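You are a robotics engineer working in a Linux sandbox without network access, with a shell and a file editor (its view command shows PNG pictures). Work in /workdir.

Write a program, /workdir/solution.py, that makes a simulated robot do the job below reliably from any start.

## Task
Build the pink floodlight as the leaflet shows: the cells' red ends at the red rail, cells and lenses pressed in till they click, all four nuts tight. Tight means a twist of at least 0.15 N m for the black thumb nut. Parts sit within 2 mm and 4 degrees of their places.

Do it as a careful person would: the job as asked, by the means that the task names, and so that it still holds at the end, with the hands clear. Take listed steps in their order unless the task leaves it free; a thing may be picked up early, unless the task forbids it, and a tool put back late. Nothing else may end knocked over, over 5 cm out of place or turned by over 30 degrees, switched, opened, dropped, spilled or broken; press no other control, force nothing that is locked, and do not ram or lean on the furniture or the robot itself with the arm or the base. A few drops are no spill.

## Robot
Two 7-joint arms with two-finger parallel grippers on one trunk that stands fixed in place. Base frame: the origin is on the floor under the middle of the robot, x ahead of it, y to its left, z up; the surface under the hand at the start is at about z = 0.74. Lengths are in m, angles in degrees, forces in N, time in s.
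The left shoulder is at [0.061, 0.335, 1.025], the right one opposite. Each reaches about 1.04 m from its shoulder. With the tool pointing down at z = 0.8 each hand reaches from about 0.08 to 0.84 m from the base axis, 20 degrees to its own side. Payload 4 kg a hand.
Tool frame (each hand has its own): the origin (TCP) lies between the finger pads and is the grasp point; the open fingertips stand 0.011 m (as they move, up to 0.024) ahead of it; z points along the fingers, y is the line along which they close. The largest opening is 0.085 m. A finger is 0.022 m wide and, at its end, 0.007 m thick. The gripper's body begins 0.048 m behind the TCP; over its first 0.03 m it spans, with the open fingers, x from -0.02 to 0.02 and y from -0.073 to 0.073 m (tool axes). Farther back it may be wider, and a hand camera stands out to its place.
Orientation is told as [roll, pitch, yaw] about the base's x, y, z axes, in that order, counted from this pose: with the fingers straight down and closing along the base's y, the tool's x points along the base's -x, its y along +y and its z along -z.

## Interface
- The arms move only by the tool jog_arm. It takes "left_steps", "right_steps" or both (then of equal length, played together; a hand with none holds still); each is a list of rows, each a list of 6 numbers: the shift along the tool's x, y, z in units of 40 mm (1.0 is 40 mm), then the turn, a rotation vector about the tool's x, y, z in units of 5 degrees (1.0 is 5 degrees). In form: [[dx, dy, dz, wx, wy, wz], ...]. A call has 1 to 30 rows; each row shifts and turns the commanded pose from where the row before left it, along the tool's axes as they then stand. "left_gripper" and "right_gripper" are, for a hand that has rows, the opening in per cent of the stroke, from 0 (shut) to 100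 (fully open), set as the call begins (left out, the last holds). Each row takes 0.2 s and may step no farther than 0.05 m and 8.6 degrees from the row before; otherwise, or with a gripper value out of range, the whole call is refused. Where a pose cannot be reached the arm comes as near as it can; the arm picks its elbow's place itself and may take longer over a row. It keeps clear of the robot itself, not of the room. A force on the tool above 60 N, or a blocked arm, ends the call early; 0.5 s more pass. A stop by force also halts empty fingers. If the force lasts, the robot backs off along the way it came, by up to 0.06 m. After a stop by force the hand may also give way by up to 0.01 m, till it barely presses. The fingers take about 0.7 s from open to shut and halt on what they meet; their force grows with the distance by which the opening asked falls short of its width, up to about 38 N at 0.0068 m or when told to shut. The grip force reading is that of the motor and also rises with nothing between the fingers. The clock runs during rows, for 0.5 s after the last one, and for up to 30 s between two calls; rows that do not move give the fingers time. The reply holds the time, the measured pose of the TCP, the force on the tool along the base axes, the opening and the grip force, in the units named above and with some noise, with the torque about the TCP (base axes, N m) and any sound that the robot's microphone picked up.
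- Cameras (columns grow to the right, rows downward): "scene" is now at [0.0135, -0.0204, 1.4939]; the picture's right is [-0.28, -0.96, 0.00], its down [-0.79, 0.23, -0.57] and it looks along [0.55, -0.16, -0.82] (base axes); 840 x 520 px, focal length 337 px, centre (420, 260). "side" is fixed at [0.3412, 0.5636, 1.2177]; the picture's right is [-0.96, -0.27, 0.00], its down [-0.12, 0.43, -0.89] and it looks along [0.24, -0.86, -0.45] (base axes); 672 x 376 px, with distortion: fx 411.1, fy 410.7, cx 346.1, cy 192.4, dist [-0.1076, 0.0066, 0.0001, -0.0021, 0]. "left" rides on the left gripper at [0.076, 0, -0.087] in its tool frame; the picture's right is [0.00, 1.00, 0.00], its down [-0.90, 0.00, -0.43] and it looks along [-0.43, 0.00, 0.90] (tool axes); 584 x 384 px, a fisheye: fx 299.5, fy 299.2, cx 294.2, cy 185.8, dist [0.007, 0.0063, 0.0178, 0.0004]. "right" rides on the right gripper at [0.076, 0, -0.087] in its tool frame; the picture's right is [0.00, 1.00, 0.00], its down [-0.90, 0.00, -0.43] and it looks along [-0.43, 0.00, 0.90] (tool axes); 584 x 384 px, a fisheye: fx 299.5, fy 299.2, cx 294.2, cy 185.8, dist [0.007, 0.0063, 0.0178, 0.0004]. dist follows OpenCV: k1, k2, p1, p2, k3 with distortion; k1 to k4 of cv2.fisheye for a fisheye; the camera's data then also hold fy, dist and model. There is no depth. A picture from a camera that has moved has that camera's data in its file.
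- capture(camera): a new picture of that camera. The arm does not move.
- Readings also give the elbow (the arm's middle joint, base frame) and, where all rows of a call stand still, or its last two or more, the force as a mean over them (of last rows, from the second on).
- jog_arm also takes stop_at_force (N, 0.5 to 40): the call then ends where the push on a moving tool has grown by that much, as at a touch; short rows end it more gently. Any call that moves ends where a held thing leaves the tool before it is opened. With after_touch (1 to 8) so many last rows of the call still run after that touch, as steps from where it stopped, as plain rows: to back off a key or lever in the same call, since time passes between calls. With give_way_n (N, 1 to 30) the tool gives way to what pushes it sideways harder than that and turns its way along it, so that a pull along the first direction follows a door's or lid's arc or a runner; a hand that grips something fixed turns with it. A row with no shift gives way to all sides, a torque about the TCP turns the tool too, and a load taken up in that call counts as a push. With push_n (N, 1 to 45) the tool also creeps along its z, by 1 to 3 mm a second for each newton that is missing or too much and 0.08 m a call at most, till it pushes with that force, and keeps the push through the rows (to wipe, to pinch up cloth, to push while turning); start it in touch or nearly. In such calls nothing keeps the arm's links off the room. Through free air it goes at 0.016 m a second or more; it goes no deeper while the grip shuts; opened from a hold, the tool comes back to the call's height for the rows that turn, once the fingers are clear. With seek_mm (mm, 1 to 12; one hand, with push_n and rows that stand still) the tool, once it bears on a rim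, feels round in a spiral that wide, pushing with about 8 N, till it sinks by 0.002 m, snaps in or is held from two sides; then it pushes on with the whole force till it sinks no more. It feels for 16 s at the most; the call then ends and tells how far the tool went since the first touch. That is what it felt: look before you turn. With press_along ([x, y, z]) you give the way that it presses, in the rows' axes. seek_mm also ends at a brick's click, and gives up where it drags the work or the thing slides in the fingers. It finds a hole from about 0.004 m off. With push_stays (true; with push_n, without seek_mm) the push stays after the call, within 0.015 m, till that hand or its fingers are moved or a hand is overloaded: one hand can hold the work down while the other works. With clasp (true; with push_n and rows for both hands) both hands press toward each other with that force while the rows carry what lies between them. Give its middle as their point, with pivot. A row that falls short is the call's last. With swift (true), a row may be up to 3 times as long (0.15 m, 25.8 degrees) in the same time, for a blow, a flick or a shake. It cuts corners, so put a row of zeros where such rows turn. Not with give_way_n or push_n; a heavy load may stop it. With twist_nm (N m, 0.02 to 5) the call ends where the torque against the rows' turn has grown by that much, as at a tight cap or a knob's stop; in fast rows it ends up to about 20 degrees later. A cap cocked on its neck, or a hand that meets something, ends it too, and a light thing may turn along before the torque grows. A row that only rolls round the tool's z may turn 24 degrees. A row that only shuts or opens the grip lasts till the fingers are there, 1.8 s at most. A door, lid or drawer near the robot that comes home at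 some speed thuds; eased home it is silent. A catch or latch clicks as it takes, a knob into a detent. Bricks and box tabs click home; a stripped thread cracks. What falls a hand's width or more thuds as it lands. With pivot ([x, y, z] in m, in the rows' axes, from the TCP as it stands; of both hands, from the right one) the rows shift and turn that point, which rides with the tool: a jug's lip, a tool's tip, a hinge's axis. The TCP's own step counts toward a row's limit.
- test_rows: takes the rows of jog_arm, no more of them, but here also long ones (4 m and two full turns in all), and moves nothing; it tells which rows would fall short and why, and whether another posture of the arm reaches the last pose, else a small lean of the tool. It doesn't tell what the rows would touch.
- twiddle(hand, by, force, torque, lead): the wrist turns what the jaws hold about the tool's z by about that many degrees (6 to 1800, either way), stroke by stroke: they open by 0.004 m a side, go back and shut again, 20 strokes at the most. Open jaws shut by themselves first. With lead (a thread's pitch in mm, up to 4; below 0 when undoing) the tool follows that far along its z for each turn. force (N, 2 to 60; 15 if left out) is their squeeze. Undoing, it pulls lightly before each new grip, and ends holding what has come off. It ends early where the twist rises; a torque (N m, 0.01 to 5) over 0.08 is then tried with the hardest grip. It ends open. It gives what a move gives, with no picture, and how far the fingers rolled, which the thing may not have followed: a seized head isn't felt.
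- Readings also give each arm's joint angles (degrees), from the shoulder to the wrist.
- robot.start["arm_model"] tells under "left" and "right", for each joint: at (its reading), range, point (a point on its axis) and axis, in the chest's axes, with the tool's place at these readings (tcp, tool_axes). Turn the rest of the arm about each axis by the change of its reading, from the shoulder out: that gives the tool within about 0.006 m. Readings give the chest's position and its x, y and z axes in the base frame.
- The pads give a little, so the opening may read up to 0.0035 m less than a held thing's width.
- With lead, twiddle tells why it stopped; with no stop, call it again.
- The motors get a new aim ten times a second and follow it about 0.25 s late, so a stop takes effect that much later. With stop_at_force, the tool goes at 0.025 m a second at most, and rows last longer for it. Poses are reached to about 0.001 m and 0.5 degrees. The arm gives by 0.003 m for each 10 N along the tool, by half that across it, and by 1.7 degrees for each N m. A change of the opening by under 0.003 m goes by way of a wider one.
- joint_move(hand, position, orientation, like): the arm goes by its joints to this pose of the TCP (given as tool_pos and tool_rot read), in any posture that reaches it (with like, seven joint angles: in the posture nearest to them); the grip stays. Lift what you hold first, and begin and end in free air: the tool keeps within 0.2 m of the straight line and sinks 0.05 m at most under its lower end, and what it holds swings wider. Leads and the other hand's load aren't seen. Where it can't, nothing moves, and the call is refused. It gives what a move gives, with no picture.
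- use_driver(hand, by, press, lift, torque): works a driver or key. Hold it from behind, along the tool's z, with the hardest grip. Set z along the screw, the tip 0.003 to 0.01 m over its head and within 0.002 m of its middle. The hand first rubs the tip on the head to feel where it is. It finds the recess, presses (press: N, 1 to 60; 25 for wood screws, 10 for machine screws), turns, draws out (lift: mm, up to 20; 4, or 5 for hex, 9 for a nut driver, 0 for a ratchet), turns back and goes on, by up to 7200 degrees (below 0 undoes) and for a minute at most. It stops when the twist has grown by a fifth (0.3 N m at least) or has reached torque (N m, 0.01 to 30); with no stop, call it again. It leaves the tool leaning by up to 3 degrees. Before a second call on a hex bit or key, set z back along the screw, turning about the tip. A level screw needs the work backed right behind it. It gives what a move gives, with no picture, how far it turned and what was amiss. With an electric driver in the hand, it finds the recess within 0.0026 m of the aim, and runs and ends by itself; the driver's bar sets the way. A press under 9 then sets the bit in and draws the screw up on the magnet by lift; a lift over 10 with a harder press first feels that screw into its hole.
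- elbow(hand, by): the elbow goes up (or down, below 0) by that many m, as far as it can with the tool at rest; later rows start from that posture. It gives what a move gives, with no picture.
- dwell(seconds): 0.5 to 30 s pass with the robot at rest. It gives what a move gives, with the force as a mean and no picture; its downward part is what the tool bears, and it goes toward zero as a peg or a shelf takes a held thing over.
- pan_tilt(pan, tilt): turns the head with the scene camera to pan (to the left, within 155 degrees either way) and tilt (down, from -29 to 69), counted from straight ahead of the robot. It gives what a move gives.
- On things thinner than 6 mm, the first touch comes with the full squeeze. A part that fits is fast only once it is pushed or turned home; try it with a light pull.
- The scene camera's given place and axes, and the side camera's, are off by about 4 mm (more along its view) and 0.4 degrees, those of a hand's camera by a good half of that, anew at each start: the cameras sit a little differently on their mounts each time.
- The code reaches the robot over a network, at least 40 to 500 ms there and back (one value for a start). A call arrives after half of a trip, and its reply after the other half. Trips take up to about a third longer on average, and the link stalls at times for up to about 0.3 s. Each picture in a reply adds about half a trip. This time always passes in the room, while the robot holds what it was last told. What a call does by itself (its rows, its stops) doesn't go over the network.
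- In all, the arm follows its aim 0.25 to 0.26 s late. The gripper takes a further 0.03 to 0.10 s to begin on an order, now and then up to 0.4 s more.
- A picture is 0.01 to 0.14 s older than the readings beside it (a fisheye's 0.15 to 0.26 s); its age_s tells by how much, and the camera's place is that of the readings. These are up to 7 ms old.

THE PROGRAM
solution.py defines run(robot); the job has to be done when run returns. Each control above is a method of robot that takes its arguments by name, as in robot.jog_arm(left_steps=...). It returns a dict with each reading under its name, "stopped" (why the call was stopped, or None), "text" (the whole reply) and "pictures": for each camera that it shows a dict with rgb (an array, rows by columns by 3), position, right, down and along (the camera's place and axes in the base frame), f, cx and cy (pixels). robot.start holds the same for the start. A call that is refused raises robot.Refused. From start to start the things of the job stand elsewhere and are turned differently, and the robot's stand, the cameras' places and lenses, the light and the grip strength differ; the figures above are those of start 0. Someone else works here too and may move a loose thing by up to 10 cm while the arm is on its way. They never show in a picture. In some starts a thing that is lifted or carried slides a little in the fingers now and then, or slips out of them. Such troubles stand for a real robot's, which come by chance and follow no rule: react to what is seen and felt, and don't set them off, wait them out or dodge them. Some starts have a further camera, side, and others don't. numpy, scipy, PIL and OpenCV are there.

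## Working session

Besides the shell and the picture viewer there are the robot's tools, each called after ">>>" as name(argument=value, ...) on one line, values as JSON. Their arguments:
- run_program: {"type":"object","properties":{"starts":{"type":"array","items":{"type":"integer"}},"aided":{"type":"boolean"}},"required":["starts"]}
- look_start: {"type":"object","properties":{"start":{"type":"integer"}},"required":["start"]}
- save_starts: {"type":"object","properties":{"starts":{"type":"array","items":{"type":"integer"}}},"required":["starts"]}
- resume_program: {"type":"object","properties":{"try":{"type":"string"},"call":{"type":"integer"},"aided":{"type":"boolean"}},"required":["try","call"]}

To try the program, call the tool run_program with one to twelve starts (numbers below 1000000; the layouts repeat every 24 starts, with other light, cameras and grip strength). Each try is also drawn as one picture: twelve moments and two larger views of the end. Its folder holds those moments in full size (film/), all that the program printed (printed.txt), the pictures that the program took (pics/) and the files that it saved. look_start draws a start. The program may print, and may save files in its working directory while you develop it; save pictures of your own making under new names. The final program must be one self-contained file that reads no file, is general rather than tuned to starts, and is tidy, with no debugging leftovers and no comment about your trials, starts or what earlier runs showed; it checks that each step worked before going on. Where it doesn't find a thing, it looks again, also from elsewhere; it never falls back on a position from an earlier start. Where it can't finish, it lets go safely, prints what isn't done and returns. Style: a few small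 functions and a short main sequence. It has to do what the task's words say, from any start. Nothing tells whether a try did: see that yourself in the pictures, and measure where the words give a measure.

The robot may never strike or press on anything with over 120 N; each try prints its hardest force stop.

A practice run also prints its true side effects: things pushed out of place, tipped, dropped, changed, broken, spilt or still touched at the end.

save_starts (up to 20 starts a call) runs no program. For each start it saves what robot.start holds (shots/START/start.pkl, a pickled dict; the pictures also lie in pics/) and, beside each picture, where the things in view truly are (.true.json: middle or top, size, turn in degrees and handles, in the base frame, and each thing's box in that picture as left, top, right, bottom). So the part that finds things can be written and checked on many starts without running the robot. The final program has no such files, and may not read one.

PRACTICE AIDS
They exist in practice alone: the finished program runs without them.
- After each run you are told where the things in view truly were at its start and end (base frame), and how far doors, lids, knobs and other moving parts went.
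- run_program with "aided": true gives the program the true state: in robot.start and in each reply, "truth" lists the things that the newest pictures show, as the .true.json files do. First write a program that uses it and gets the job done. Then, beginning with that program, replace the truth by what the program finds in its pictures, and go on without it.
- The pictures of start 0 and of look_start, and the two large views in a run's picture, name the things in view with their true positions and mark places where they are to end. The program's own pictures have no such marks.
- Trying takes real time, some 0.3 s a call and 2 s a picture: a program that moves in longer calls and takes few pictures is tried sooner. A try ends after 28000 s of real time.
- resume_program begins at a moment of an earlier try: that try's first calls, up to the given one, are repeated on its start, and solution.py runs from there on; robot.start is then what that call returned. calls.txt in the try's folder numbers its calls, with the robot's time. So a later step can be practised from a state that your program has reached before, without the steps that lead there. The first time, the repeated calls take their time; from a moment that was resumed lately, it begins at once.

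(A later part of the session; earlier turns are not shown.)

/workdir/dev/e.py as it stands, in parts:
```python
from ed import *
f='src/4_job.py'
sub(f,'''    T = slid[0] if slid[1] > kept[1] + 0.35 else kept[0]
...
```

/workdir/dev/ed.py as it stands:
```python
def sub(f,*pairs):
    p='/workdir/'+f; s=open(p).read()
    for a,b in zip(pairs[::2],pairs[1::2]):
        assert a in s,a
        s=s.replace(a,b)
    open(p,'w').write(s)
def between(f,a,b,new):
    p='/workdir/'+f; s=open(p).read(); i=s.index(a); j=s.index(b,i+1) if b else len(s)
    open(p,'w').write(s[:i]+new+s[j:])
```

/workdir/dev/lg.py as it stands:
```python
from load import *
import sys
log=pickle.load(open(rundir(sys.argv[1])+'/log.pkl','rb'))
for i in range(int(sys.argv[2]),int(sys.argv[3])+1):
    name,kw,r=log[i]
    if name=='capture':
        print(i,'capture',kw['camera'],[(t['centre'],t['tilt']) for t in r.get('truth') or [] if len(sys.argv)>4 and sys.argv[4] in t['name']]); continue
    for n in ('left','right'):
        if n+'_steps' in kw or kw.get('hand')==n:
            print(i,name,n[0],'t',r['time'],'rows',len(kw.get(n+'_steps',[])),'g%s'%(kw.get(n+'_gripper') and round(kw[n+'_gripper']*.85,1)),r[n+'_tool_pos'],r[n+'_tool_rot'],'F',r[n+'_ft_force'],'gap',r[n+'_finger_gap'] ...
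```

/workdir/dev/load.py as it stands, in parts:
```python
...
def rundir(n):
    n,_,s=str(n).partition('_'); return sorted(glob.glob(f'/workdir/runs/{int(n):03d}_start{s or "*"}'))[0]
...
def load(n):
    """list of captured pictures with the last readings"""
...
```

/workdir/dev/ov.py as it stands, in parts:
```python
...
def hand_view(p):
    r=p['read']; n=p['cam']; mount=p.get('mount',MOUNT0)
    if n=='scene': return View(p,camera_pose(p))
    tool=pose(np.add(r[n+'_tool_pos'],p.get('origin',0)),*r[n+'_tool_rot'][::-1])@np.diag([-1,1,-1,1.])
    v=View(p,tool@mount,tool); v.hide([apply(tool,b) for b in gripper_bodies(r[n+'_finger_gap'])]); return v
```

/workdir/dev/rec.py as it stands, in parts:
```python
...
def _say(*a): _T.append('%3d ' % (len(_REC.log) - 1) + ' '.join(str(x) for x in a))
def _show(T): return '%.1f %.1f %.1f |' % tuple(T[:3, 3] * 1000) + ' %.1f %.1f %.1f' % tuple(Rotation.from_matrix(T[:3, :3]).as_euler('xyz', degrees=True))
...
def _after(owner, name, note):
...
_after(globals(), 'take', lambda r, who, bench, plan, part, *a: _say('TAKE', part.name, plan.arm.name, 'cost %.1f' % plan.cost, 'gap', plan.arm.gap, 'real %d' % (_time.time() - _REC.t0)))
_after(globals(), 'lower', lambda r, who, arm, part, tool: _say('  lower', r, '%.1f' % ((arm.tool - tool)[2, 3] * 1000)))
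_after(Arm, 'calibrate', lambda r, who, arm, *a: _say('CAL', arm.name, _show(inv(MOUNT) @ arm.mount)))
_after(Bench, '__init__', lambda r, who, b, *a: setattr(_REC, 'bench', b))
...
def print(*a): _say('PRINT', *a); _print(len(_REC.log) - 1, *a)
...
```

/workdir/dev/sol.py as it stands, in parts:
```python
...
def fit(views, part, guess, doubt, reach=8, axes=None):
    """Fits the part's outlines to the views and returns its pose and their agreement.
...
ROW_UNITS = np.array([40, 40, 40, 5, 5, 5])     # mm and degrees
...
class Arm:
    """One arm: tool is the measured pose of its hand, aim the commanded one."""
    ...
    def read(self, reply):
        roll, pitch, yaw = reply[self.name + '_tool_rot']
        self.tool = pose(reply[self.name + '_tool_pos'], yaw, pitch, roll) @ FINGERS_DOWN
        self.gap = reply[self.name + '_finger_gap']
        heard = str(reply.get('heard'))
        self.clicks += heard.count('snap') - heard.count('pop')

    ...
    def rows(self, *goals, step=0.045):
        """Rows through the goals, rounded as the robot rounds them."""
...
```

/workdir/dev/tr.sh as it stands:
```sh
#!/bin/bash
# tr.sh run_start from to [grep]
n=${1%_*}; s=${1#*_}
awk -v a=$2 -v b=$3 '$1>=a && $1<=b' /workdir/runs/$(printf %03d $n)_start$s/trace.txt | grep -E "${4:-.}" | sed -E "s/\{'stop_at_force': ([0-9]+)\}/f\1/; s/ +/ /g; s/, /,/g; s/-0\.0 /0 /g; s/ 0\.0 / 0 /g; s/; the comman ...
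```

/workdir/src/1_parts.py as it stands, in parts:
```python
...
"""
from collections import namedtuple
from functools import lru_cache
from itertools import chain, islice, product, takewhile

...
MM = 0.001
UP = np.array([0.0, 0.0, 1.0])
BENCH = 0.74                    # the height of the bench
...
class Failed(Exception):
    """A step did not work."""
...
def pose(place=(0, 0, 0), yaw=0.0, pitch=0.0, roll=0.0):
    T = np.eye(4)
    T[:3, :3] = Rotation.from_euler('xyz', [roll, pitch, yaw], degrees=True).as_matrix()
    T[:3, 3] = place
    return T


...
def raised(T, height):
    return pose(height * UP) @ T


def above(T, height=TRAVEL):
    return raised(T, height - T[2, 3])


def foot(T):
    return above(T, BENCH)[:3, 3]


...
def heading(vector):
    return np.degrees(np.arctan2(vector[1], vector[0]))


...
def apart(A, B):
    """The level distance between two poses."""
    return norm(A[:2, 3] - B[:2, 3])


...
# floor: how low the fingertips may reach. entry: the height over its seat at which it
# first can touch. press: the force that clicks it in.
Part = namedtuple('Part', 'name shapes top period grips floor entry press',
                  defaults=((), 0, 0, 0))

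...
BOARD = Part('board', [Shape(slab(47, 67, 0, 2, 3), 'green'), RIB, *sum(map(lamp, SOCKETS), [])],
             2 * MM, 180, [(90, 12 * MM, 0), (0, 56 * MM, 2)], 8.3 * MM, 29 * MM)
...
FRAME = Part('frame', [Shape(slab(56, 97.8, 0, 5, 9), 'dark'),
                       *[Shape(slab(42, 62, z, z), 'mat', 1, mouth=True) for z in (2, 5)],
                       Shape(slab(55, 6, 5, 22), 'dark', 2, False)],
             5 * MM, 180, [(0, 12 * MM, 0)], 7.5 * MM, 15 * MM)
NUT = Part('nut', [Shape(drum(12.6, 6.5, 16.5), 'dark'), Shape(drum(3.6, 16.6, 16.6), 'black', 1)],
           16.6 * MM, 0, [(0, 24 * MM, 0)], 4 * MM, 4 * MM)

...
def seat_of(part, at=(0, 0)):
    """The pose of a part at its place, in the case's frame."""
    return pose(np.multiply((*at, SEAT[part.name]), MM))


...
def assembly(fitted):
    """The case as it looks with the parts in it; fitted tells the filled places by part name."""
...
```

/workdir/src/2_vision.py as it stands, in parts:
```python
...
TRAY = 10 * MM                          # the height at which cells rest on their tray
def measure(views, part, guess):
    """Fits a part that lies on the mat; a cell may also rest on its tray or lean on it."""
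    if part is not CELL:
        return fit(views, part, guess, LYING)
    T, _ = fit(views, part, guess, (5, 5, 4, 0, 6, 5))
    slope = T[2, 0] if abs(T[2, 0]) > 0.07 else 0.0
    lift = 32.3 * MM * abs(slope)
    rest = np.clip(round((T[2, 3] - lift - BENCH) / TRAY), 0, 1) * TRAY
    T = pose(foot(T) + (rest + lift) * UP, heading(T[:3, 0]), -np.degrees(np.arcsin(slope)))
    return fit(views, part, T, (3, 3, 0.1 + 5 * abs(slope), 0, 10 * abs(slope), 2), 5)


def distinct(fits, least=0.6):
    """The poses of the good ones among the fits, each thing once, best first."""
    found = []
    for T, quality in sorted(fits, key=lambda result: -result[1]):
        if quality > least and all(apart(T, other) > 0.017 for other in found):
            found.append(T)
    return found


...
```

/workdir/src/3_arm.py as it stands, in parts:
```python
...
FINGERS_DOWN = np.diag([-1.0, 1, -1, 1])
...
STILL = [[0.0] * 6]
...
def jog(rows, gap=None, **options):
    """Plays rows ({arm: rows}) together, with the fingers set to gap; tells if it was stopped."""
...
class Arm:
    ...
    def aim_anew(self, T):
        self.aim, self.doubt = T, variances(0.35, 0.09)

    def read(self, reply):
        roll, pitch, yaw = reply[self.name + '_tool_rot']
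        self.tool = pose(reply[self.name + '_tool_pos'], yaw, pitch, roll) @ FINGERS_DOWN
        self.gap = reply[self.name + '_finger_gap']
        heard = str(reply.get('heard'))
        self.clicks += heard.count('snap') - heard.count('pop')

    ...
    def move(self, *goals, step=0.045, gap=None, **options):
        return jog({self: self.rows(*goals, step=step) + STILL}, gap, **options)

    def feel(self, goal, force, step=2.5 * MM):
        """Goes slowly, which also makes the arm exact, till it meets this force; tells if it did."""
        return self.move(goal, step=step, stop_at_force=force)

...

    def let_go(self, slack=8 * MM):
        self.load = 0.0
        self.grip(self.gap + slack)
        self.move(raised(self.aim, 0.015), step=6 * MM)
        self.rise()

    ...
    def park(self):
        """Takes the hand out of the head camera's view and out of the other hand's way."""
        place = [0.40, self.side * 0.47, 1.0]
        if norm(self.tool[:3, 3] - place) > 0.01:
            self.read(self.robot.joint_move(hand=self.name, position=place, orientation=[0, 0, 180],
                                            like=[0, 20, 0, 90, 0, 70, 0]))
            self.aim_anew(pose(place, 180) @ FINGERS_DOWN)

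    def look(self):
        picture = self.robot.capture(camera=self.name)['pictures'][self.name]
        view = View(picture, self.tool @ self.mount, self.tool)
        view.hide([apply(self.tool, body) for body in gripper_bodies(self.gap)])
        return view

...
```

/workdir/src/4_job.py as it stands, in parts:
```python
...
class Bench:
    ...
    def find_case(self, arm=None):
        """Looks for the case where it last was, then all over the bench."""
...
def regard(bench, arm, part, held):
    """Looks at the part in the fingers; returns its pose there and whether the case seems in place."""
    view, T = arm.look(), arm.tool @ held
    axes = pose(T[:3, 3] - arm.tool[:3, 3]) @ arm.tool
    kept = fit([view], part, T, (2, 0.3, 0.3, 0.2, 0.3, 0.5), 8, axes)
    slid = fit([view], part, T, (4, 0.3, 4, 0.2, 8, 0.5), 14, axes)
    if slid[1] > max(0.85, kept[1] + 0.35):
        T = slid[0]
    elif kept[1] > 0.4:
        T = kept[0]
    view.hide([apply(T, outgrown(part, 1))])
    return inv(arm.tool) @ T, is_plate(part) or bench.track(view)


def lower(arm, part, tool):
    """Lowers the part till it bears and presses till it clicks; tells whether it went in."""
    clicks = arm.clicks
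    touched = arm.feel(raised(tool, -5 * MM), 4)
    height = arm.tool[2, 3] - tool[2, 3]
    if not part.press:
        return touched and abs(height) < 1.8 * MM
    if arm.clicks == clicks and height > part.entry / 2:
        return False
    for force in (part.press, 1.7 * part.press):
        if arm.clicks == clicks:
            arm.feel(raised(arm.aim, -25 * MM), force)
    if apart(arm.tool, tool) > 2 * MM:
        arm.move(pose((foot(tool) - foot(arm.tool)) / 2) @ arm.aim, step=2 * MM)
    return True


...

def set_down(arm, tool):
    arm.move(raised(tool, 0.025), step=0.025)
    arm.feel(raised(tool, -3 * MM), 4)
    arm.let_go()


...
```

```bash
cd /workdir && dev/tr.sh 26_38 455 475; dev/tr.sh 26_41 385 400
```

```text
455 fit regard nut 678.4 69.0 823.6 | -0.1 -0.2 150.4 q 0.85 d [-0.1 0. -0.2] 
455 fit regard nut 677.2 69.7 822.3 | -0.1 -2.4 150.4 q 0.93 d [-1.3 0.8 -1.5] 
455 fit track case 719.7 -16.6 740.0 | -0.1 0 0.4 q 1.00 d [-0.2 -0. -0. ] 
457 jog l t 679.2 f4 [0.6786,0.0688,0.8339] [0.0,0.1,150.4] F [0.5,0.1,0.7] M -0.01 g 0.0247 STOP
457 lower True -0.4
462 fit track case 719.9 -17.1 740.0 | 0 0 0.2 q 0.99 d [ 0.2 -0.5 0. ] 
462 fit seen_in_place nut 677.9 68.6 807.0 | 0 0 -0.5 q 0.96 d [ 0.3 -0.1 -0. ] 
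466 fit take frame 722.2 -17.4 795.9 | 0 0 0.2 q 0.10 d [ 2.2 -0.3 -0.1] 
466 PRINT the frame is no longer where it was; trying again
470 fit track case 719.6 -16.9 740.0 | -0.1 0 0.1 q 1.00 d [-0.3 0.2 0. ] 
472 fit take frame 722.8 -16.4 796.0 | 0 0 0.2 q 0.57 d [3.2 0.4 0. ] 
474 jog r t 702.6 f5 [0.7198,-0.0164,0.829] [0.0,8.8,-179.9] F [0.0,0.3,0.1] M -0.01 g 0.0242 
475 TAKE frame right cost 0.9 gap 0.0118 real 1487
385 fit regard nut 641.3 35.4 822.9 | -0.1 -0.2 -150.8 q 0.79 d [-0.1 -0. -0.1] 
385 fit regard nut 640.2 34.7 822.0 | -0.1 -4.1 -150.8 q 0.57 d [-1.2 -0.7 -1.1] 
385 fit track case 681.7 -51.2 740.0 | 0 0.0 -0.7 q 0.78 d [-0.4 0.1 -0. ] 
387 jog r t 610.7 f4 [0.6411,0.035,0.8351] [0.1,0.0,-150.7] F [-0.4,1.3,-3.1] M -0.03 g 0.0246 STOP
387 lower True -0.4
392 fit track case 681.7 -51.2 740.0 | 0 0 -0.4 q 1.00 d [0. 0. 0.] 
392 fit seen_in_place nut 641.7 35.4 807.0 | 0 0 1.4 q 0.83 d [ 1.4 0.2 -0. ] 
396 fit take frame 682.9 -51.8 795.9 | 0 0 -0.5 q 0.52 d [ 1.2 -0.6 -0.1] 
398 jog r t 628.3 f5 [0.6832,-0.0526,0.8277] [0.2,0.1,179.5] F [0.0,-1.3,0.0] M 0.01 g 0.0238 
399 TAKE frame right cost 0 gap 0.0117 real 1331
400 jog r t 631.5 f25 [0.6624,-0.0509,0.8277] [-0.3,0.2,-170.5] F [0.5,0.6,0.1] M 0.05 g 0.0117 
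```

View /workdir/v/a.png

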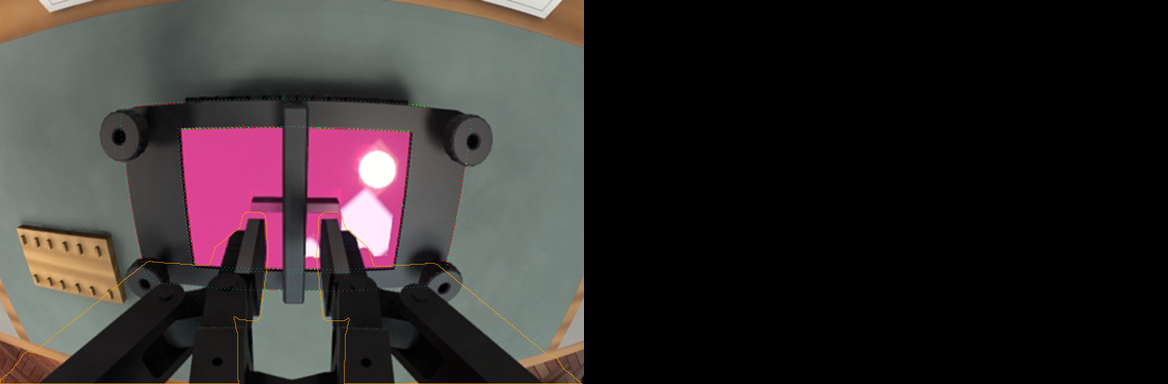

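```bash
cd /workdir && cat > dev/t40.py <<'E'
from ov import *
from load import *
ims=[]
for run in ['26_%d'%s for s in range(30,42)]:
    pics,log=load(run); fits=pickle.load(open(rundir(run)+'/fits.pkl','rb')); P={p['call']:p for p in pics}
    for i,(c,who,part,g,(T,q)) in enumerate(fits):
        if part[0] in('frame','board') and who=='take':
            v=hand_view(P[c])
            if g[2,3]>.78 and part[0]=='frame': A=assembly(P[c]['state']['fitted']); g=g@inv(seat_of(FRAME))
            else: A={'frame':FRAME,'board':BOARD}[part[0]]
            T3,q3=fit([v],A,g,(1.5,1.5,4,.1,.1,1),12)
            n=P[c]['cam']; rows=np.array(log[c-1][1][n+'_steps'])
            print(run,c,n,A.name,'q %.2f'%q3,((T3-g)[:3,3]*1000).round(1),'age',P[c].get('age_s'),'rows',len(rows),(rows[-2]*ROW_UNITS).round(0),'dt %.2f'%(log[c-1][2]['time']-[l[2]['time'] for l in log[:c-1] if 'time' in l[2]][-1]))
E
python dev/t40.py
```

```text
26_30 241 right board q 1.00 [ 0.1 -0.4  0.4] age 0.189 rows 4 [-2.  0. 32. -0. -0.  0.] dt 2.60
26_30 474 left frame q 0.79 [-0.3 -0.3  0.2] age 0.219 rows 4 [-10.  -0.  30.   0.  -0.   0.] dt 2.50
26_30 581 right case q 1.00 [ 0.3 -0.   0.3] age 0.181 rows 14 [-2.  0. 30.  0. -0.  0.] dt 4.60
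26_30 655 right case q 0.98 [-0.2  0.2  0.4] age 0.185 rows 4 [-2. -0. 30. -0.  0.  0.] dt 2.30
26_31 112 right board q 1.00 [ 0.  -0.3  0.2] age 0.247 rows 4 [-0.  0. 32.  0.  0. -0.] dt 2.40
26_31 133 right board q 1.00 [ 0.2 -0.3  0.2] age 0.247 rows 4 [-0. -0. 32.  0. -0.  0.] dt 2.40
26_31 330 left frame q 0.87 [-0.2 -0.1  0.3] age 0.216 rows 4 [-5. -0. 32.  0.  0.  0.] dt 2.30
26_31 436 right case q 0.97 [-0.3  0.3 -0. ] age 0.23 rows 14 [ 0.  0. 30.  0.  0.  0.] dt 4.50
26_31 510 right case q 0.96 [-0.1 -0.5  0.1] age 0.248 rows 5 [ 0.  0. 30. -0.  0. -0.] dt 2.40
26_32 111 right board q 1.00 [ 0.2 -0.1  0.4] age 0.181 rows 4 [-0. -0. 32.  0.  0. -0.] dt 1.90
26_32 299 left frame q 0.90 [-0.4  0.7  0.6] age 0.24 rows 4 [-8. -0. 30.  0. -0. -0.] dt 1.70
26_33 123 right board q 1.00 [-0.4  0.   0.2] age 0.207 rows 4 [ 0. -0. 32. -0. -0. -0.] dt 2.20
26_33 323 left frame q 0.77 [-0.2 -0.1  0.7] age 0.213 rows 4 [-5. -0. 32.  0. -0. -0.] dt 2.10
26_33 432 right case q 0.99 [-0.1  0.3  0.7] age 0.215 rows 14 [-0. -0. 30.  0.  0. -0.] dt 4.50
26_33 510 right case q 0.97 [0.2 0.2 0.2] age 0.224 rows 5 [ 0.  0. 30. -0. -0. -0.] dt 2.20
26_34 111 right board q 1.00 [-0.1  0.   0.1] age 0.23 rows 4 [-0.  0. 32. -0.  0.  0.] dt 2.30
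26_34 298 right frame q 0.92 [ 0.2  0.  -0.1] age 0.255 rows 4 [-10.  -0.  30.  -0.  -0.  -0.] dt 2.20
26_34 404 right case q 0.98 [-0. -0.  0.] age 0.228 rows 13 [-0.  0. 30.  0.  0.  0.] dt 4.20
26_34 474 right case q 0.98 [-0.2 -0.2 -0.2] age 0.236 rows 6 [ 0. -0. 30. -0.  0.  0.] dt 2.50
26_35 111 right board q 0.04 [3.4 3.2 0.3] age 0.258 rows 4 [-3.  0. 32. -0. -0. -0.] dt 2.00
26_35 123 right board q 1.00 [-0.2 -0.3  0.4] age 0.226 rows 4 [-3. -0. 32.  0.  0. -0.] dt 2.00
26_35 301 left frame q 0.71 [-0.6 -0.2 -0. ] age 0.184 rows 4 [-2. -0. 32. -0. -0.  0.] dt 1.80
26_35 411 left case q 0.89 [ 0.1 -0.1 -0.3] age 0.186 rows 15 [-2.  0. 30. -0. -0. -0.] dt 4.20
26_35 480 left case q 0.96 [-0.   0.2 -0.3] age 0.158 rows 4 [-2. -0. 30.  0. -0.  0.] dt 1.80
26_36 111 right board q 0.14 [0.1 0.1 7.2] age 0.206 rows 4 [-2.  0. 32. -0. -0. -0.] dt 2.00
26_36 122 right board q 1.00 [ 0.1 -0.1  0.3] age 0.208 rows 4 [-2. -0. 32. -0.  0.  0.] dt 2.10
26_36 318 right frame q 0.88 [-0.1  0.2  0.1] age 0.206 rows 4 [-11.  -0.  29.  -0.   0.  -0.] dt 1.90
26_36 427 right case q 0.98 [0.1 0.1 0.2] age 0.22 rows 13 [-2.  0. 30. -0.  0. -0.] dt 4.50
26_36 501 right case q 0.95 [0.1 0.2 0.3] age 0.215 rows 6 [-2.  0. 30.  0.  0. -0.] dt 2.10
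26_37 111 right board q 1.00 [-0.2  0.1 -0.2] age 0.183 rows 4 [ 0.  0. 32. -0. -0.  0.] dt 2.20
26_37 311 left frame q 0.82 [-0.2 -0.3  0.3] age 0.216 rows 4 [-5.  0. 32.  0. -0. -0.] dt 2.20
26_38 124 right board q 0.99 [-0.3 -0.1 -0. ] age 0.246 rows 4 [-6.  0. 31. -0. -0. -0.] dt 1.90
26_38 357 left frame q 0.77 [-0.8 -0.4  0.3] age 0.229 rows 4 [-5. -0. 32. -0. -0.  0.] dt 1.80
26_38 466 right case q 1.00 [-0.9 -0.2 -1.7] age 0.244 rows 15 [-5.  0. 30. -0. -0.  0.] dt 4.20
26_38 472 right case q 1.00 [0.4 0.5 0.4] age 0.23 rows 3 [-5.  0. 30.  0.  0.  0.] dt 1.90
26_38 543 right case q 0.96 [-0.1 -0.   0.3] age 0.236 rows 15 [-5. -0. 30. -0. -0. -0.] dt 3.60
26_39 112 right board q 1.00 [-0.1 -0.   0.2] age 0.179 rows 4 [-0. -0. 32. -0. -0. -0.] dt 2.00
26_39 292 left frame q 0.71 [-0.3  0.   0.5] age 0.206 rows 4 [-5.  0. 32.  0. -0.  0.] dt 2.70
26_39 399 right case q 0.97 [-0.3 -0.1 -0.1] age 0.167 rows 14 [-0.  0. 30.  0.  0.  0.] dt 4.10
26_40 111 right board q 1.00 [-0.2  0.3  0.4] age 0.204 rows 4 [-0.  0. 32. -0.  0. -0.] dt 2.50
26_40 300 left frame q 0.93 [-0.2 -0.1  0.1] age 0.226 rows 4 [-8. -0. 31.  0.  0.  0.] dt 2.40
26_40 409 right case q 1.00 [0.2 0.3 0. ] age 0.225 rows 13 [ 0. -0. 30.  0.  0. -0.] dt 4.30
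26_40 485 right case q 0.94 [ 0.2 -0.1  0.4] age 0.227 rows 6 [ 0. -0. 30.  0. -0.  0.] dt 2.60
26_41 111 right board q 0.99 [0.3 0.2 0.2] age 0.221 rows 4 [-0. -0. 32. -0. -0. -0.] dt 1.90
26_41 289 left frame q 0.74 [-0.3 -0.5  0.6] age 0.171 rows 4 [-5. -0. 32.  0. -0. -0.] dt 1.90
26_41 396 right case q 1.00 [-0.3 -0.4 -1.4] age 0.246 rows 14 [ 0.  0. 30.  0.  0.  0.] dt 4.10
26_41 466 right case q 0.97 [ 0.1  0.1 -0.2] age 0.226 rows 5 [-0. -0. 30.  0. -0.  0.] dt 2.10
```

```bash
cd /workdir && grep -h -i "stopped\|refus" runs/026_start39/printed.txt | head; python dev/lg.py 26_39 455 470 J | tail -12; cat > dev/t41.py <<'E'
from load import *
for s in range(30,42):
    log=pickle.load(open(rundir('26_%d'%s)+'/log.pkl','rb'))
    tot={'left':0,'right':0}; out=[]; last=None
    for name,kw,r in log:
        if name=='jog_arm' and 'twist_nm' in kw:
            for n in tot:
                tot[n]+=r[n+'_joint angles'][6]-last[n+'_joint angles'][6]
        if name=='capture' and any(tot.values()): out+=[round(v) for v in tot.values()]; tot={'left':0,'right':0}
        if 'left_joint angles' in r: last=r
    print(s,out,[round(v) for v in tot.values()])
E
python dev/t41.py
```

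```text
468 Stopped: it found no way there; nothing moved
462 jog_arm r t 900.3 rows 15 g34.0 [0.7172, -0.1316, 0.8297] [0.1, 0.0, -32.7] F [0.4, 0.0, 0.8] gap 0.0345 0.0   [4.8, 71.0, -50.4, 37.0, 47.0, 84.0, 114.7]
463 jog_arm l t 902.0 rows 16 g20.5 [0.6072, 0.0262, 0.8301] [0.1, 0.0, -96.2] F [0.0, 0.5, -0.4] gap 0.0229 11.2  stopped in row 4 (left hand): the torque [53.3, 65.3, 63.9, 62.5, -55.8, 80.6, -83.2]
463 jog_arm r t 902.0 rows 16 g20.5 [0.7172, -0.1311, 0.8299] [0.1, 0.0, -32.8] F [-0.2, 0.0, -0.5] gap 0.0232 9.6  stopped in row 4 (left hand): the torque [4.8, 70.9, -50.3, 37.0, 46.9, 84.0, 114.7]
464 jog_arm l t 903.0 rows 1 g0.0 [0.6072, 0.0262, 0.8301] [0.1, 0.0, -96.2] F [0.9, -0.3, -0.7] gap 0.0229 30.9   [53.3, 65.3, 64.0, 62.5, -55.8, 80.6, -83.2]
465 jog_arm l t 904.1 rows 21 gNone [0.607, 0.0261, 0.8301] [0.1, 0.0, -98.4] F [0.3, -0.6, 1.3] gap 0.0229 30.6  stopped in row 2 (left hand): the torque [53.2, 65.0, 63.3, 62.6, -55.3, 80.3, -81.2]
466 jog_arm l t 905.1 rows 21 gNone [0.607, 0.0261, 0.8301] [0.1, 0.0, -99.7] F [0.3, 0.4, 0.2] gap 0.0229 30.4  stopped in row 2 (left hand): the torque [53.0, 64.9, 62.8, 62.5, -54.8, 80.1, -80.1]
467 jog_arm l t 906.2 rows 1 g36.0 [0.607, 0.0261, 0.8302] [0.1, 0.0, -99.6] F [-0.4, -0.2, -0.3] gap 0.0364 0.0   [53.0, 64.8, 62.8, 62.6, -54.8, 80.1, -80.2]
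467 jog_arm r t 906.2 rows 1 g36.0 [0.7171, -0.1311, 0.8298] [0.1, 0.0, -32.7] F [-0.2, 0.1, -0.1] gap 0.0358 0.1   [4.8, 70.9, -50.3, 37.0, 46.9, 84.0, 114.7]
468 jog_arm l t 907.6 rows 4 gNone [0.6068, 0.0264, 0.866] [0.1, 0.0, -99.6] F [0.4, 0.4, 0.1] gap 0.0364 0.1   [52.7, 62.2, 63.4, 60.3, -52.8, 83.3, -81.7]
468 jog_arm r t 907.6 rows 4 gNone [0.7168, -0.1312, 0.8653] [0.2, 0.0, -32.7] F [1.0, -0.1, -0.7] gap 0.0358 0.1   [5.8, 69.0, -50.3, 33.8, 45.9, 87.9, 116.2]
469 jog_arm l t 908.9 rows 1 g44.4 [0.6067, 0.0262, 0.8655] [0.1, 0.0, -99.6] F [-0.1, 0.9, 0.3] gap 0.0444 0.0   [52.7, 62.2, 63.3, 60.3, -52.8, 83.4, -81.7]
470 jog_arm l t 910.4 rows 4 gNone [0.6067, 0.0261, 0.8803] [0.1, 0.0, -99.6] F [-0.1, -0.8, 0.5] gap 0.0444 0.1   [52.3, 61.2, 63.5, 59.1, -52.0, 84.8, -82.4]
30 [2011, -1748, 1816, -1883] [0, 0]
31 [1971, -1763, 1835, -1983] [0, 0]
32 [] [0, 0]
33 [2025, -1787, 1805, -1996] [0, 0]
34 [1996, -1711, 1851, -1913] [0, 0]
35 [1951, -1820, 1770, -1990] [0, 0]
36 [1972, -1702, 1819, -1850] [0, 0]
37 [] [0, 0]
38 [1990, -1797, 1780, -1971] [0, 0]
39 [1994, -1761] [1823, -1972]
40 [1978, -1729, 1881, -1932] [0, 0]
41 [1982, -1760, 1805, -1957] [0, 0]
```

```bash
cd /workdir && cat > dev/t41.py <<'E'
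from load import *
from sol import *
import types
for s in range(30,42):
    log=pickle.load(open(rundir('26_%d'%s)+'/log.pkl','rb'))
    A={n:Arm(types.SimpleNamespace(start=log[0][2]),n) for n in ('left','right')}
    def roll(n,r): A[n].read(r); return A[n].roll(A[n].tool)
    tot={'left':0,'right':0}; out=[]; last=None; M=[]
    for name,kw,r in log:
        if name=='jog_arm' and 'twist_nm' in kw:
            for n in tot:
                tot[n]+=roll(n,last)-roll(n,r)
        if name=='capture' and any(tot.values()): out+=[round(v) for v in tot.values()]; tot={'left':0,'right':0}
        if 'left_joint angles' in r: last=r
    print(s,out,[round(v) for v in tot.values()])
E
python dev/t41.py; grep -h "stopped in row" runs/026_start40/trace.txt | head -3 | cut -c1-400; python - <<'E'
import pickle
log=pickle.load(open('/workdir/runs/026_start40/log.pkl','rb'))
for i,(n,kw,r) in enumerate(log):
    if 'twist_nm' in kw and (r['stopped'] or kw['twist_nm']>.2): print(i,kw['twist_nm'],r['stopped'],r['left_tool_rot'][2],r['right_tool_rot'][2],r['left_moment'][2],r['right_moment'][2])
E
```

```text
30 [2209, 2203, 2187, 2173] [0, 0]
31 [2186, 2177, 2203, 2207] [0, 0]
32 [] [0, 0]
33 [2218, 2202, 2175, 2215] [0, 0]
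34 [2192, 2164, 2191, 2184] [0, 0]
35 [2176, 2201, 2189, 2187] [0, 0]
36 [2172, 2193, 2193, 2169] [0, 0]
37 [] [0, 0]
38 [2193, 2191, 2183, 2180] [0, 0]
39 [2201, 2178] [2208, 2191]
40 [2172, 2169, 2219, 2215] [0, 0]
41 [2189, 2187, 2188, 2190] [0, 0]
438     jog l t 858.2 {'twist_nm': 0.1} [0.6558, -0.0251, 0.8285] [-0.1, 0.1, 45.5] F [0.5, -1.2, -0.2] M 0.0 g 0.023 STOP stopped in row 16 (right hand): the torque grew by the amount asked; the commanded pose is now the measured one
438     jog r t 858.2 {'twist_nm': 0.1} [0.636, -0.2171, 0.8287] [0.1, -0.3, 88.5] F [-0.4, -0.2, 0.3] M 0.02 g 0.0232 STOP stopped in row 16 (right hand): the torque grew by the amount asked; the commanded pose is now the measured one
440     jog l t 863.3 {'twist_nm': 0.25} [0.6565, -0.0245, 0.8287] [0.0, -0.1, 27.3] F [0.4, 1.0, 0.3] M -0.11 g 0.023 STOP stopped in row 6 (left hand): the torque grew by the amount asked; the commanded pose is now the measured one
438 0.1 stopped in row 16 (right hand): the torque grew by the amount asked; the commanded pose is now the measured one 45.5 88.5 0.0 0.02
440 0.25 stopped in row 6 (left hand): the torque grew by the amount asked; the commanded pose is now the measured one 27.3 88.6 -0.11 0.06
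441 0.25 stopped in row 3 (left hand): the torque grew by the amount asked; the commanded pose is now the measured one 24.8 88.5 -0.2 0.08
443 0.25 stopped in row 5 (right hand): the torque grew by the amount asked; the commanded pose is now the measured one 25.3 72.8 0.05 -0.24
444 0.25 stopped in row 2 (right hand): the torque grew by the amount asked; the commanded pose is now the measured one 25.3 71.3 0.01 -0.11
466 0.1 stopped in row 17 (left hand): the torque grew by the amount asked; the commanded pose is now the measured one 19.4 68.7 -0.06 -0.04
468 0.25 None -14.0 68.8 0.04 -0.03
470 0.25 stopped in row 10 (right hand): the torque grew by the amount asked; the commanded pose is now the measured one -14.1 35.7 -0.03 0.0
472 0.1 stopped in row 4 (right hand): the torque grew by the amount asked; the commanded pose is now the measured one -61.8 -11.7 -0.01 0.07
474 0.25 stopped in row 3 (left hand): the torque grew by the amount asked; the commanded pose is now the measured one -69.0 -11.7 -0.2 0.05
475 0.25 stopped in row 2 (left hand): the torque grew by the amount asked; the commanded pose is now the measured one -70.3 -11.7 -0.13 0.06
477 0.25 stopped in row 3 (right hand): the torque grew by the amount asked; the commanded pose is now the measured one -70.0 -15.8 0.15 -0.07
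478 0.25 stopped in row 2 (right hand): the torque grew by the amount asked; the commanded pose is now the measured one -70.0 -16.9 0.08 -0.26
```

```bash
cd /workdir/dev && python - <<'E'
from ed import *
sub('src/1_parts.py',
"from collections import namedtuple\n","from collections import namedtuple\nfrom contextlib import suppress\n",
"""# first can touch. press: the force that clicks it in.
Part = namedtuple('Part', 'name shapes top period grips floor entry press',
                  defaults=((), 0, 0, 0))""",
"""# first can touch. press: the force that clicks it in. twist: the turn that starts its thread.
Part = namedtuple('Part', 'name shapes top period grips floor entry press twist',
                  defaults=((), 0, 0, 0, 0))""",
"[(0, 24 * MM, 0)], 4 * MM, 4 * MM)","[(0, 24 * MM, 0)], 4 * MM, 4 * MM, twist=30)")
sub('src/3_arm.py',
"""        self.gap = reply[self.name + '_finger_gap']
""","""        self.gap = reply[self.name + '_finger_gap']
        self.force = reply[self.name + '_ft_force']
""",
"self.rows(*goals, step=step) + STILL}, gap","self.rows(*goals, step=step) + STILL * 2}, gap",
"""    def let_go(self""",'''    def holds_fast(self):
        """Pulls lightly at the held part; tells whether it resists."""
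        rest = above(self.aim, self.tool[2, 3])
        jog({self: self.rows(raised(rest, 3 * MM), step=MM) + STILL * 5})
        pull = -self.force[2]
        self.move(rest, step=MM)
        return pull > 2

    def let_go(self''')
between('src/3_arm.py',"        place = [0.40, self.side","    def look(self)",
'''        place = [0.40, self.side * 0.47, 1.0]
        rest = pose(place, 180) @ FINGERS_DOWN
        if norm(self.tool[:3, 3] - place) > 0.01:
            self.move(rest)
            with suppress(self.robot.Refused):      # this only sets the elbow right
                self.read(self.robot.joint_move(hand=self.name, position=place, orientation=[0, 0, 180],
                                                like=[0, 20, 0, 90, 0, 70, 0]))
                self.aim_anew(rest)

''')
between('src/2_vision.py',"    T, _ = fit(views, part, guess, (5, 5, 4, 0, 6, 5))","def distinct",
'''    T, quality = free = fit(views, part, guess, (5, 5, 4, 0, 6, 5))
    slope = T[2, 0] if abs(T[2, 0]) > 0.07 else 0.0
    lift = 32.3 * MM * abs(slope)
    rest = np.clip(round((T[2, 3] - lift - BENCH) / TRAY), 0, 1) * TRAY
    T = pose(foot(T) + (rest + lift) * UP, heading(T[:3, 0]), -np.degrees(np.arcsin(slope)))
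    resting = fit(views, part, T, (3, 3, 0.1 + 5 * abs(slope), 0, 10 * abs(slope), 2), 5)
    return free if len(views) > 1 and quality > resting[1] + 0.15 else resting


''')
sub('src/4_job.py',"if slid[1] > max(0.85, kept[1] + 0.35):","if slid[1] > max(0.55 if part.period else 0.85, kept[1] + 0.35):")
between('src/4_job.py',"def lower(arm, part, tool):","def set_down",
'''def click_in(arm, part, tool, clicks):
    """Presses till one more click is heard; tells whether the part is fast."""
    for force in (part.press, 1.7 * part.press):
        if arm.clicks == clicks:
            arm.feel(raised(arm.aim, -25 * MM), force)
    if apart(arm.tool, tool) > 2 * MM:
        arm.move(pose((foot(tool) - foot(arm.tool)) / 2) @ arm.aim, step=2 * MM)
    return arm.clicks > clicks or arm.holds_fast()


def start_thread(arm, part, held):
    """Presses the nut on its stud and turns it a little; tells whether its thread has taken."""
    nut = raised(arm.aim, -1.5 * MM) @ held
    arm.move(*[nut @ pose(yaw=-angle) @ inv(held) for angle in range(0, part.twist + 1, 5)])
    return arm.holds_fast()


def lower(arm, part, tool, held):
    """Lowers the part till it bears and makes it fast there; tells whether it went in."""
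    clicks = arm.clicks
    touched = arm.feel(raised(tool, -5 * MM), 4)
    height = arm.tool[2, 3] - tool[2, 3]
    if part.press:
        return (arm.clicks > clicks or height < part.entry / 2) and click_in(arm, part, tool, clicks)
    if part.twist:
        return touched and start_thread(arm, part, held)
    return touched and abs(height) < 1.8 * MM


def insert(bench, plan, part, held):
    """Sets the held part into its place, searching round it if need be, and lets go."""
    arm, seat = plan.arm, inv(bench.case) @ plan.goal @ pose(yaw=part.twist / 2)
    gripped, (held, in_place) = held, regard(bench, arm, part, held)
    if not part.period and norm((held - gripped)[:3, 3]) > 1.2 * MM:
        raise Failed(f'the {part.name} has shifted in the fingers')
    if not in_place:
        bench.find_case(arm)
        arm.move(above(bench.case @ seat @ inv(held)))
    for dx, dy in [(0, 0), *sorted(product((0, -1, 1), repeat=2), key=norm)]:
        arm.move(raised(bench.case @ seat @ inv(held), part.entry + 0.012), step=0.025)
        held, _ = regard(bench, arm, part, held)
        tool = bench.case @ pose((dx * MM, dy * MM, 0)) @ seat @ inv(held)
        arm.move(raised(tool, part.entry + 6 * MM), step=2.5 * MM)
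        if lower(arm, part, tool, held):
            return arm.let_go(3.4 * MM if part.press else 8 * MM)
    raise Failed(f'the {part.name} does not go into its place')


''')
sub('dev/rec.py',"lambda r, who, arm, part, tool: _say('  lower'","lambda r, who, arm, part, tool, *a: _say('  lower'",
"_after(Arm, 'calibrate'","_after(Arm, 'holds_fast', lambda r, who, arm: _say('  PULL', who, r, _REC.log[-2][2][arm.name + '_ft_force'], _REC.log[-2][2][arm.name + '_tool_pos'], 'rest', arm.force, _show(arm.tool)))\n_after(Arm, 'calibrate'")
E
cd .. && dev/mk.sh dev/rec.py && python dev/lint.py; cat dev/sum.sh
```

```text
unused ['_restore']
#!/bin/bash
for d in /workdir/runs/$(printf %03d $1)_start*; do echo -n "${d##*start}: "; grep -E 'TAKE|lower|pop|slipped' $d/trace.txt | awk '/TAKE/{printf " %s",substr($3,1,2)} /lower/{printf "%s",($3=="True"?"+":"-"$4)} /pop/{printf "(pop)"} /slipped/{printf "(SLIP)"}'; echo; done
```

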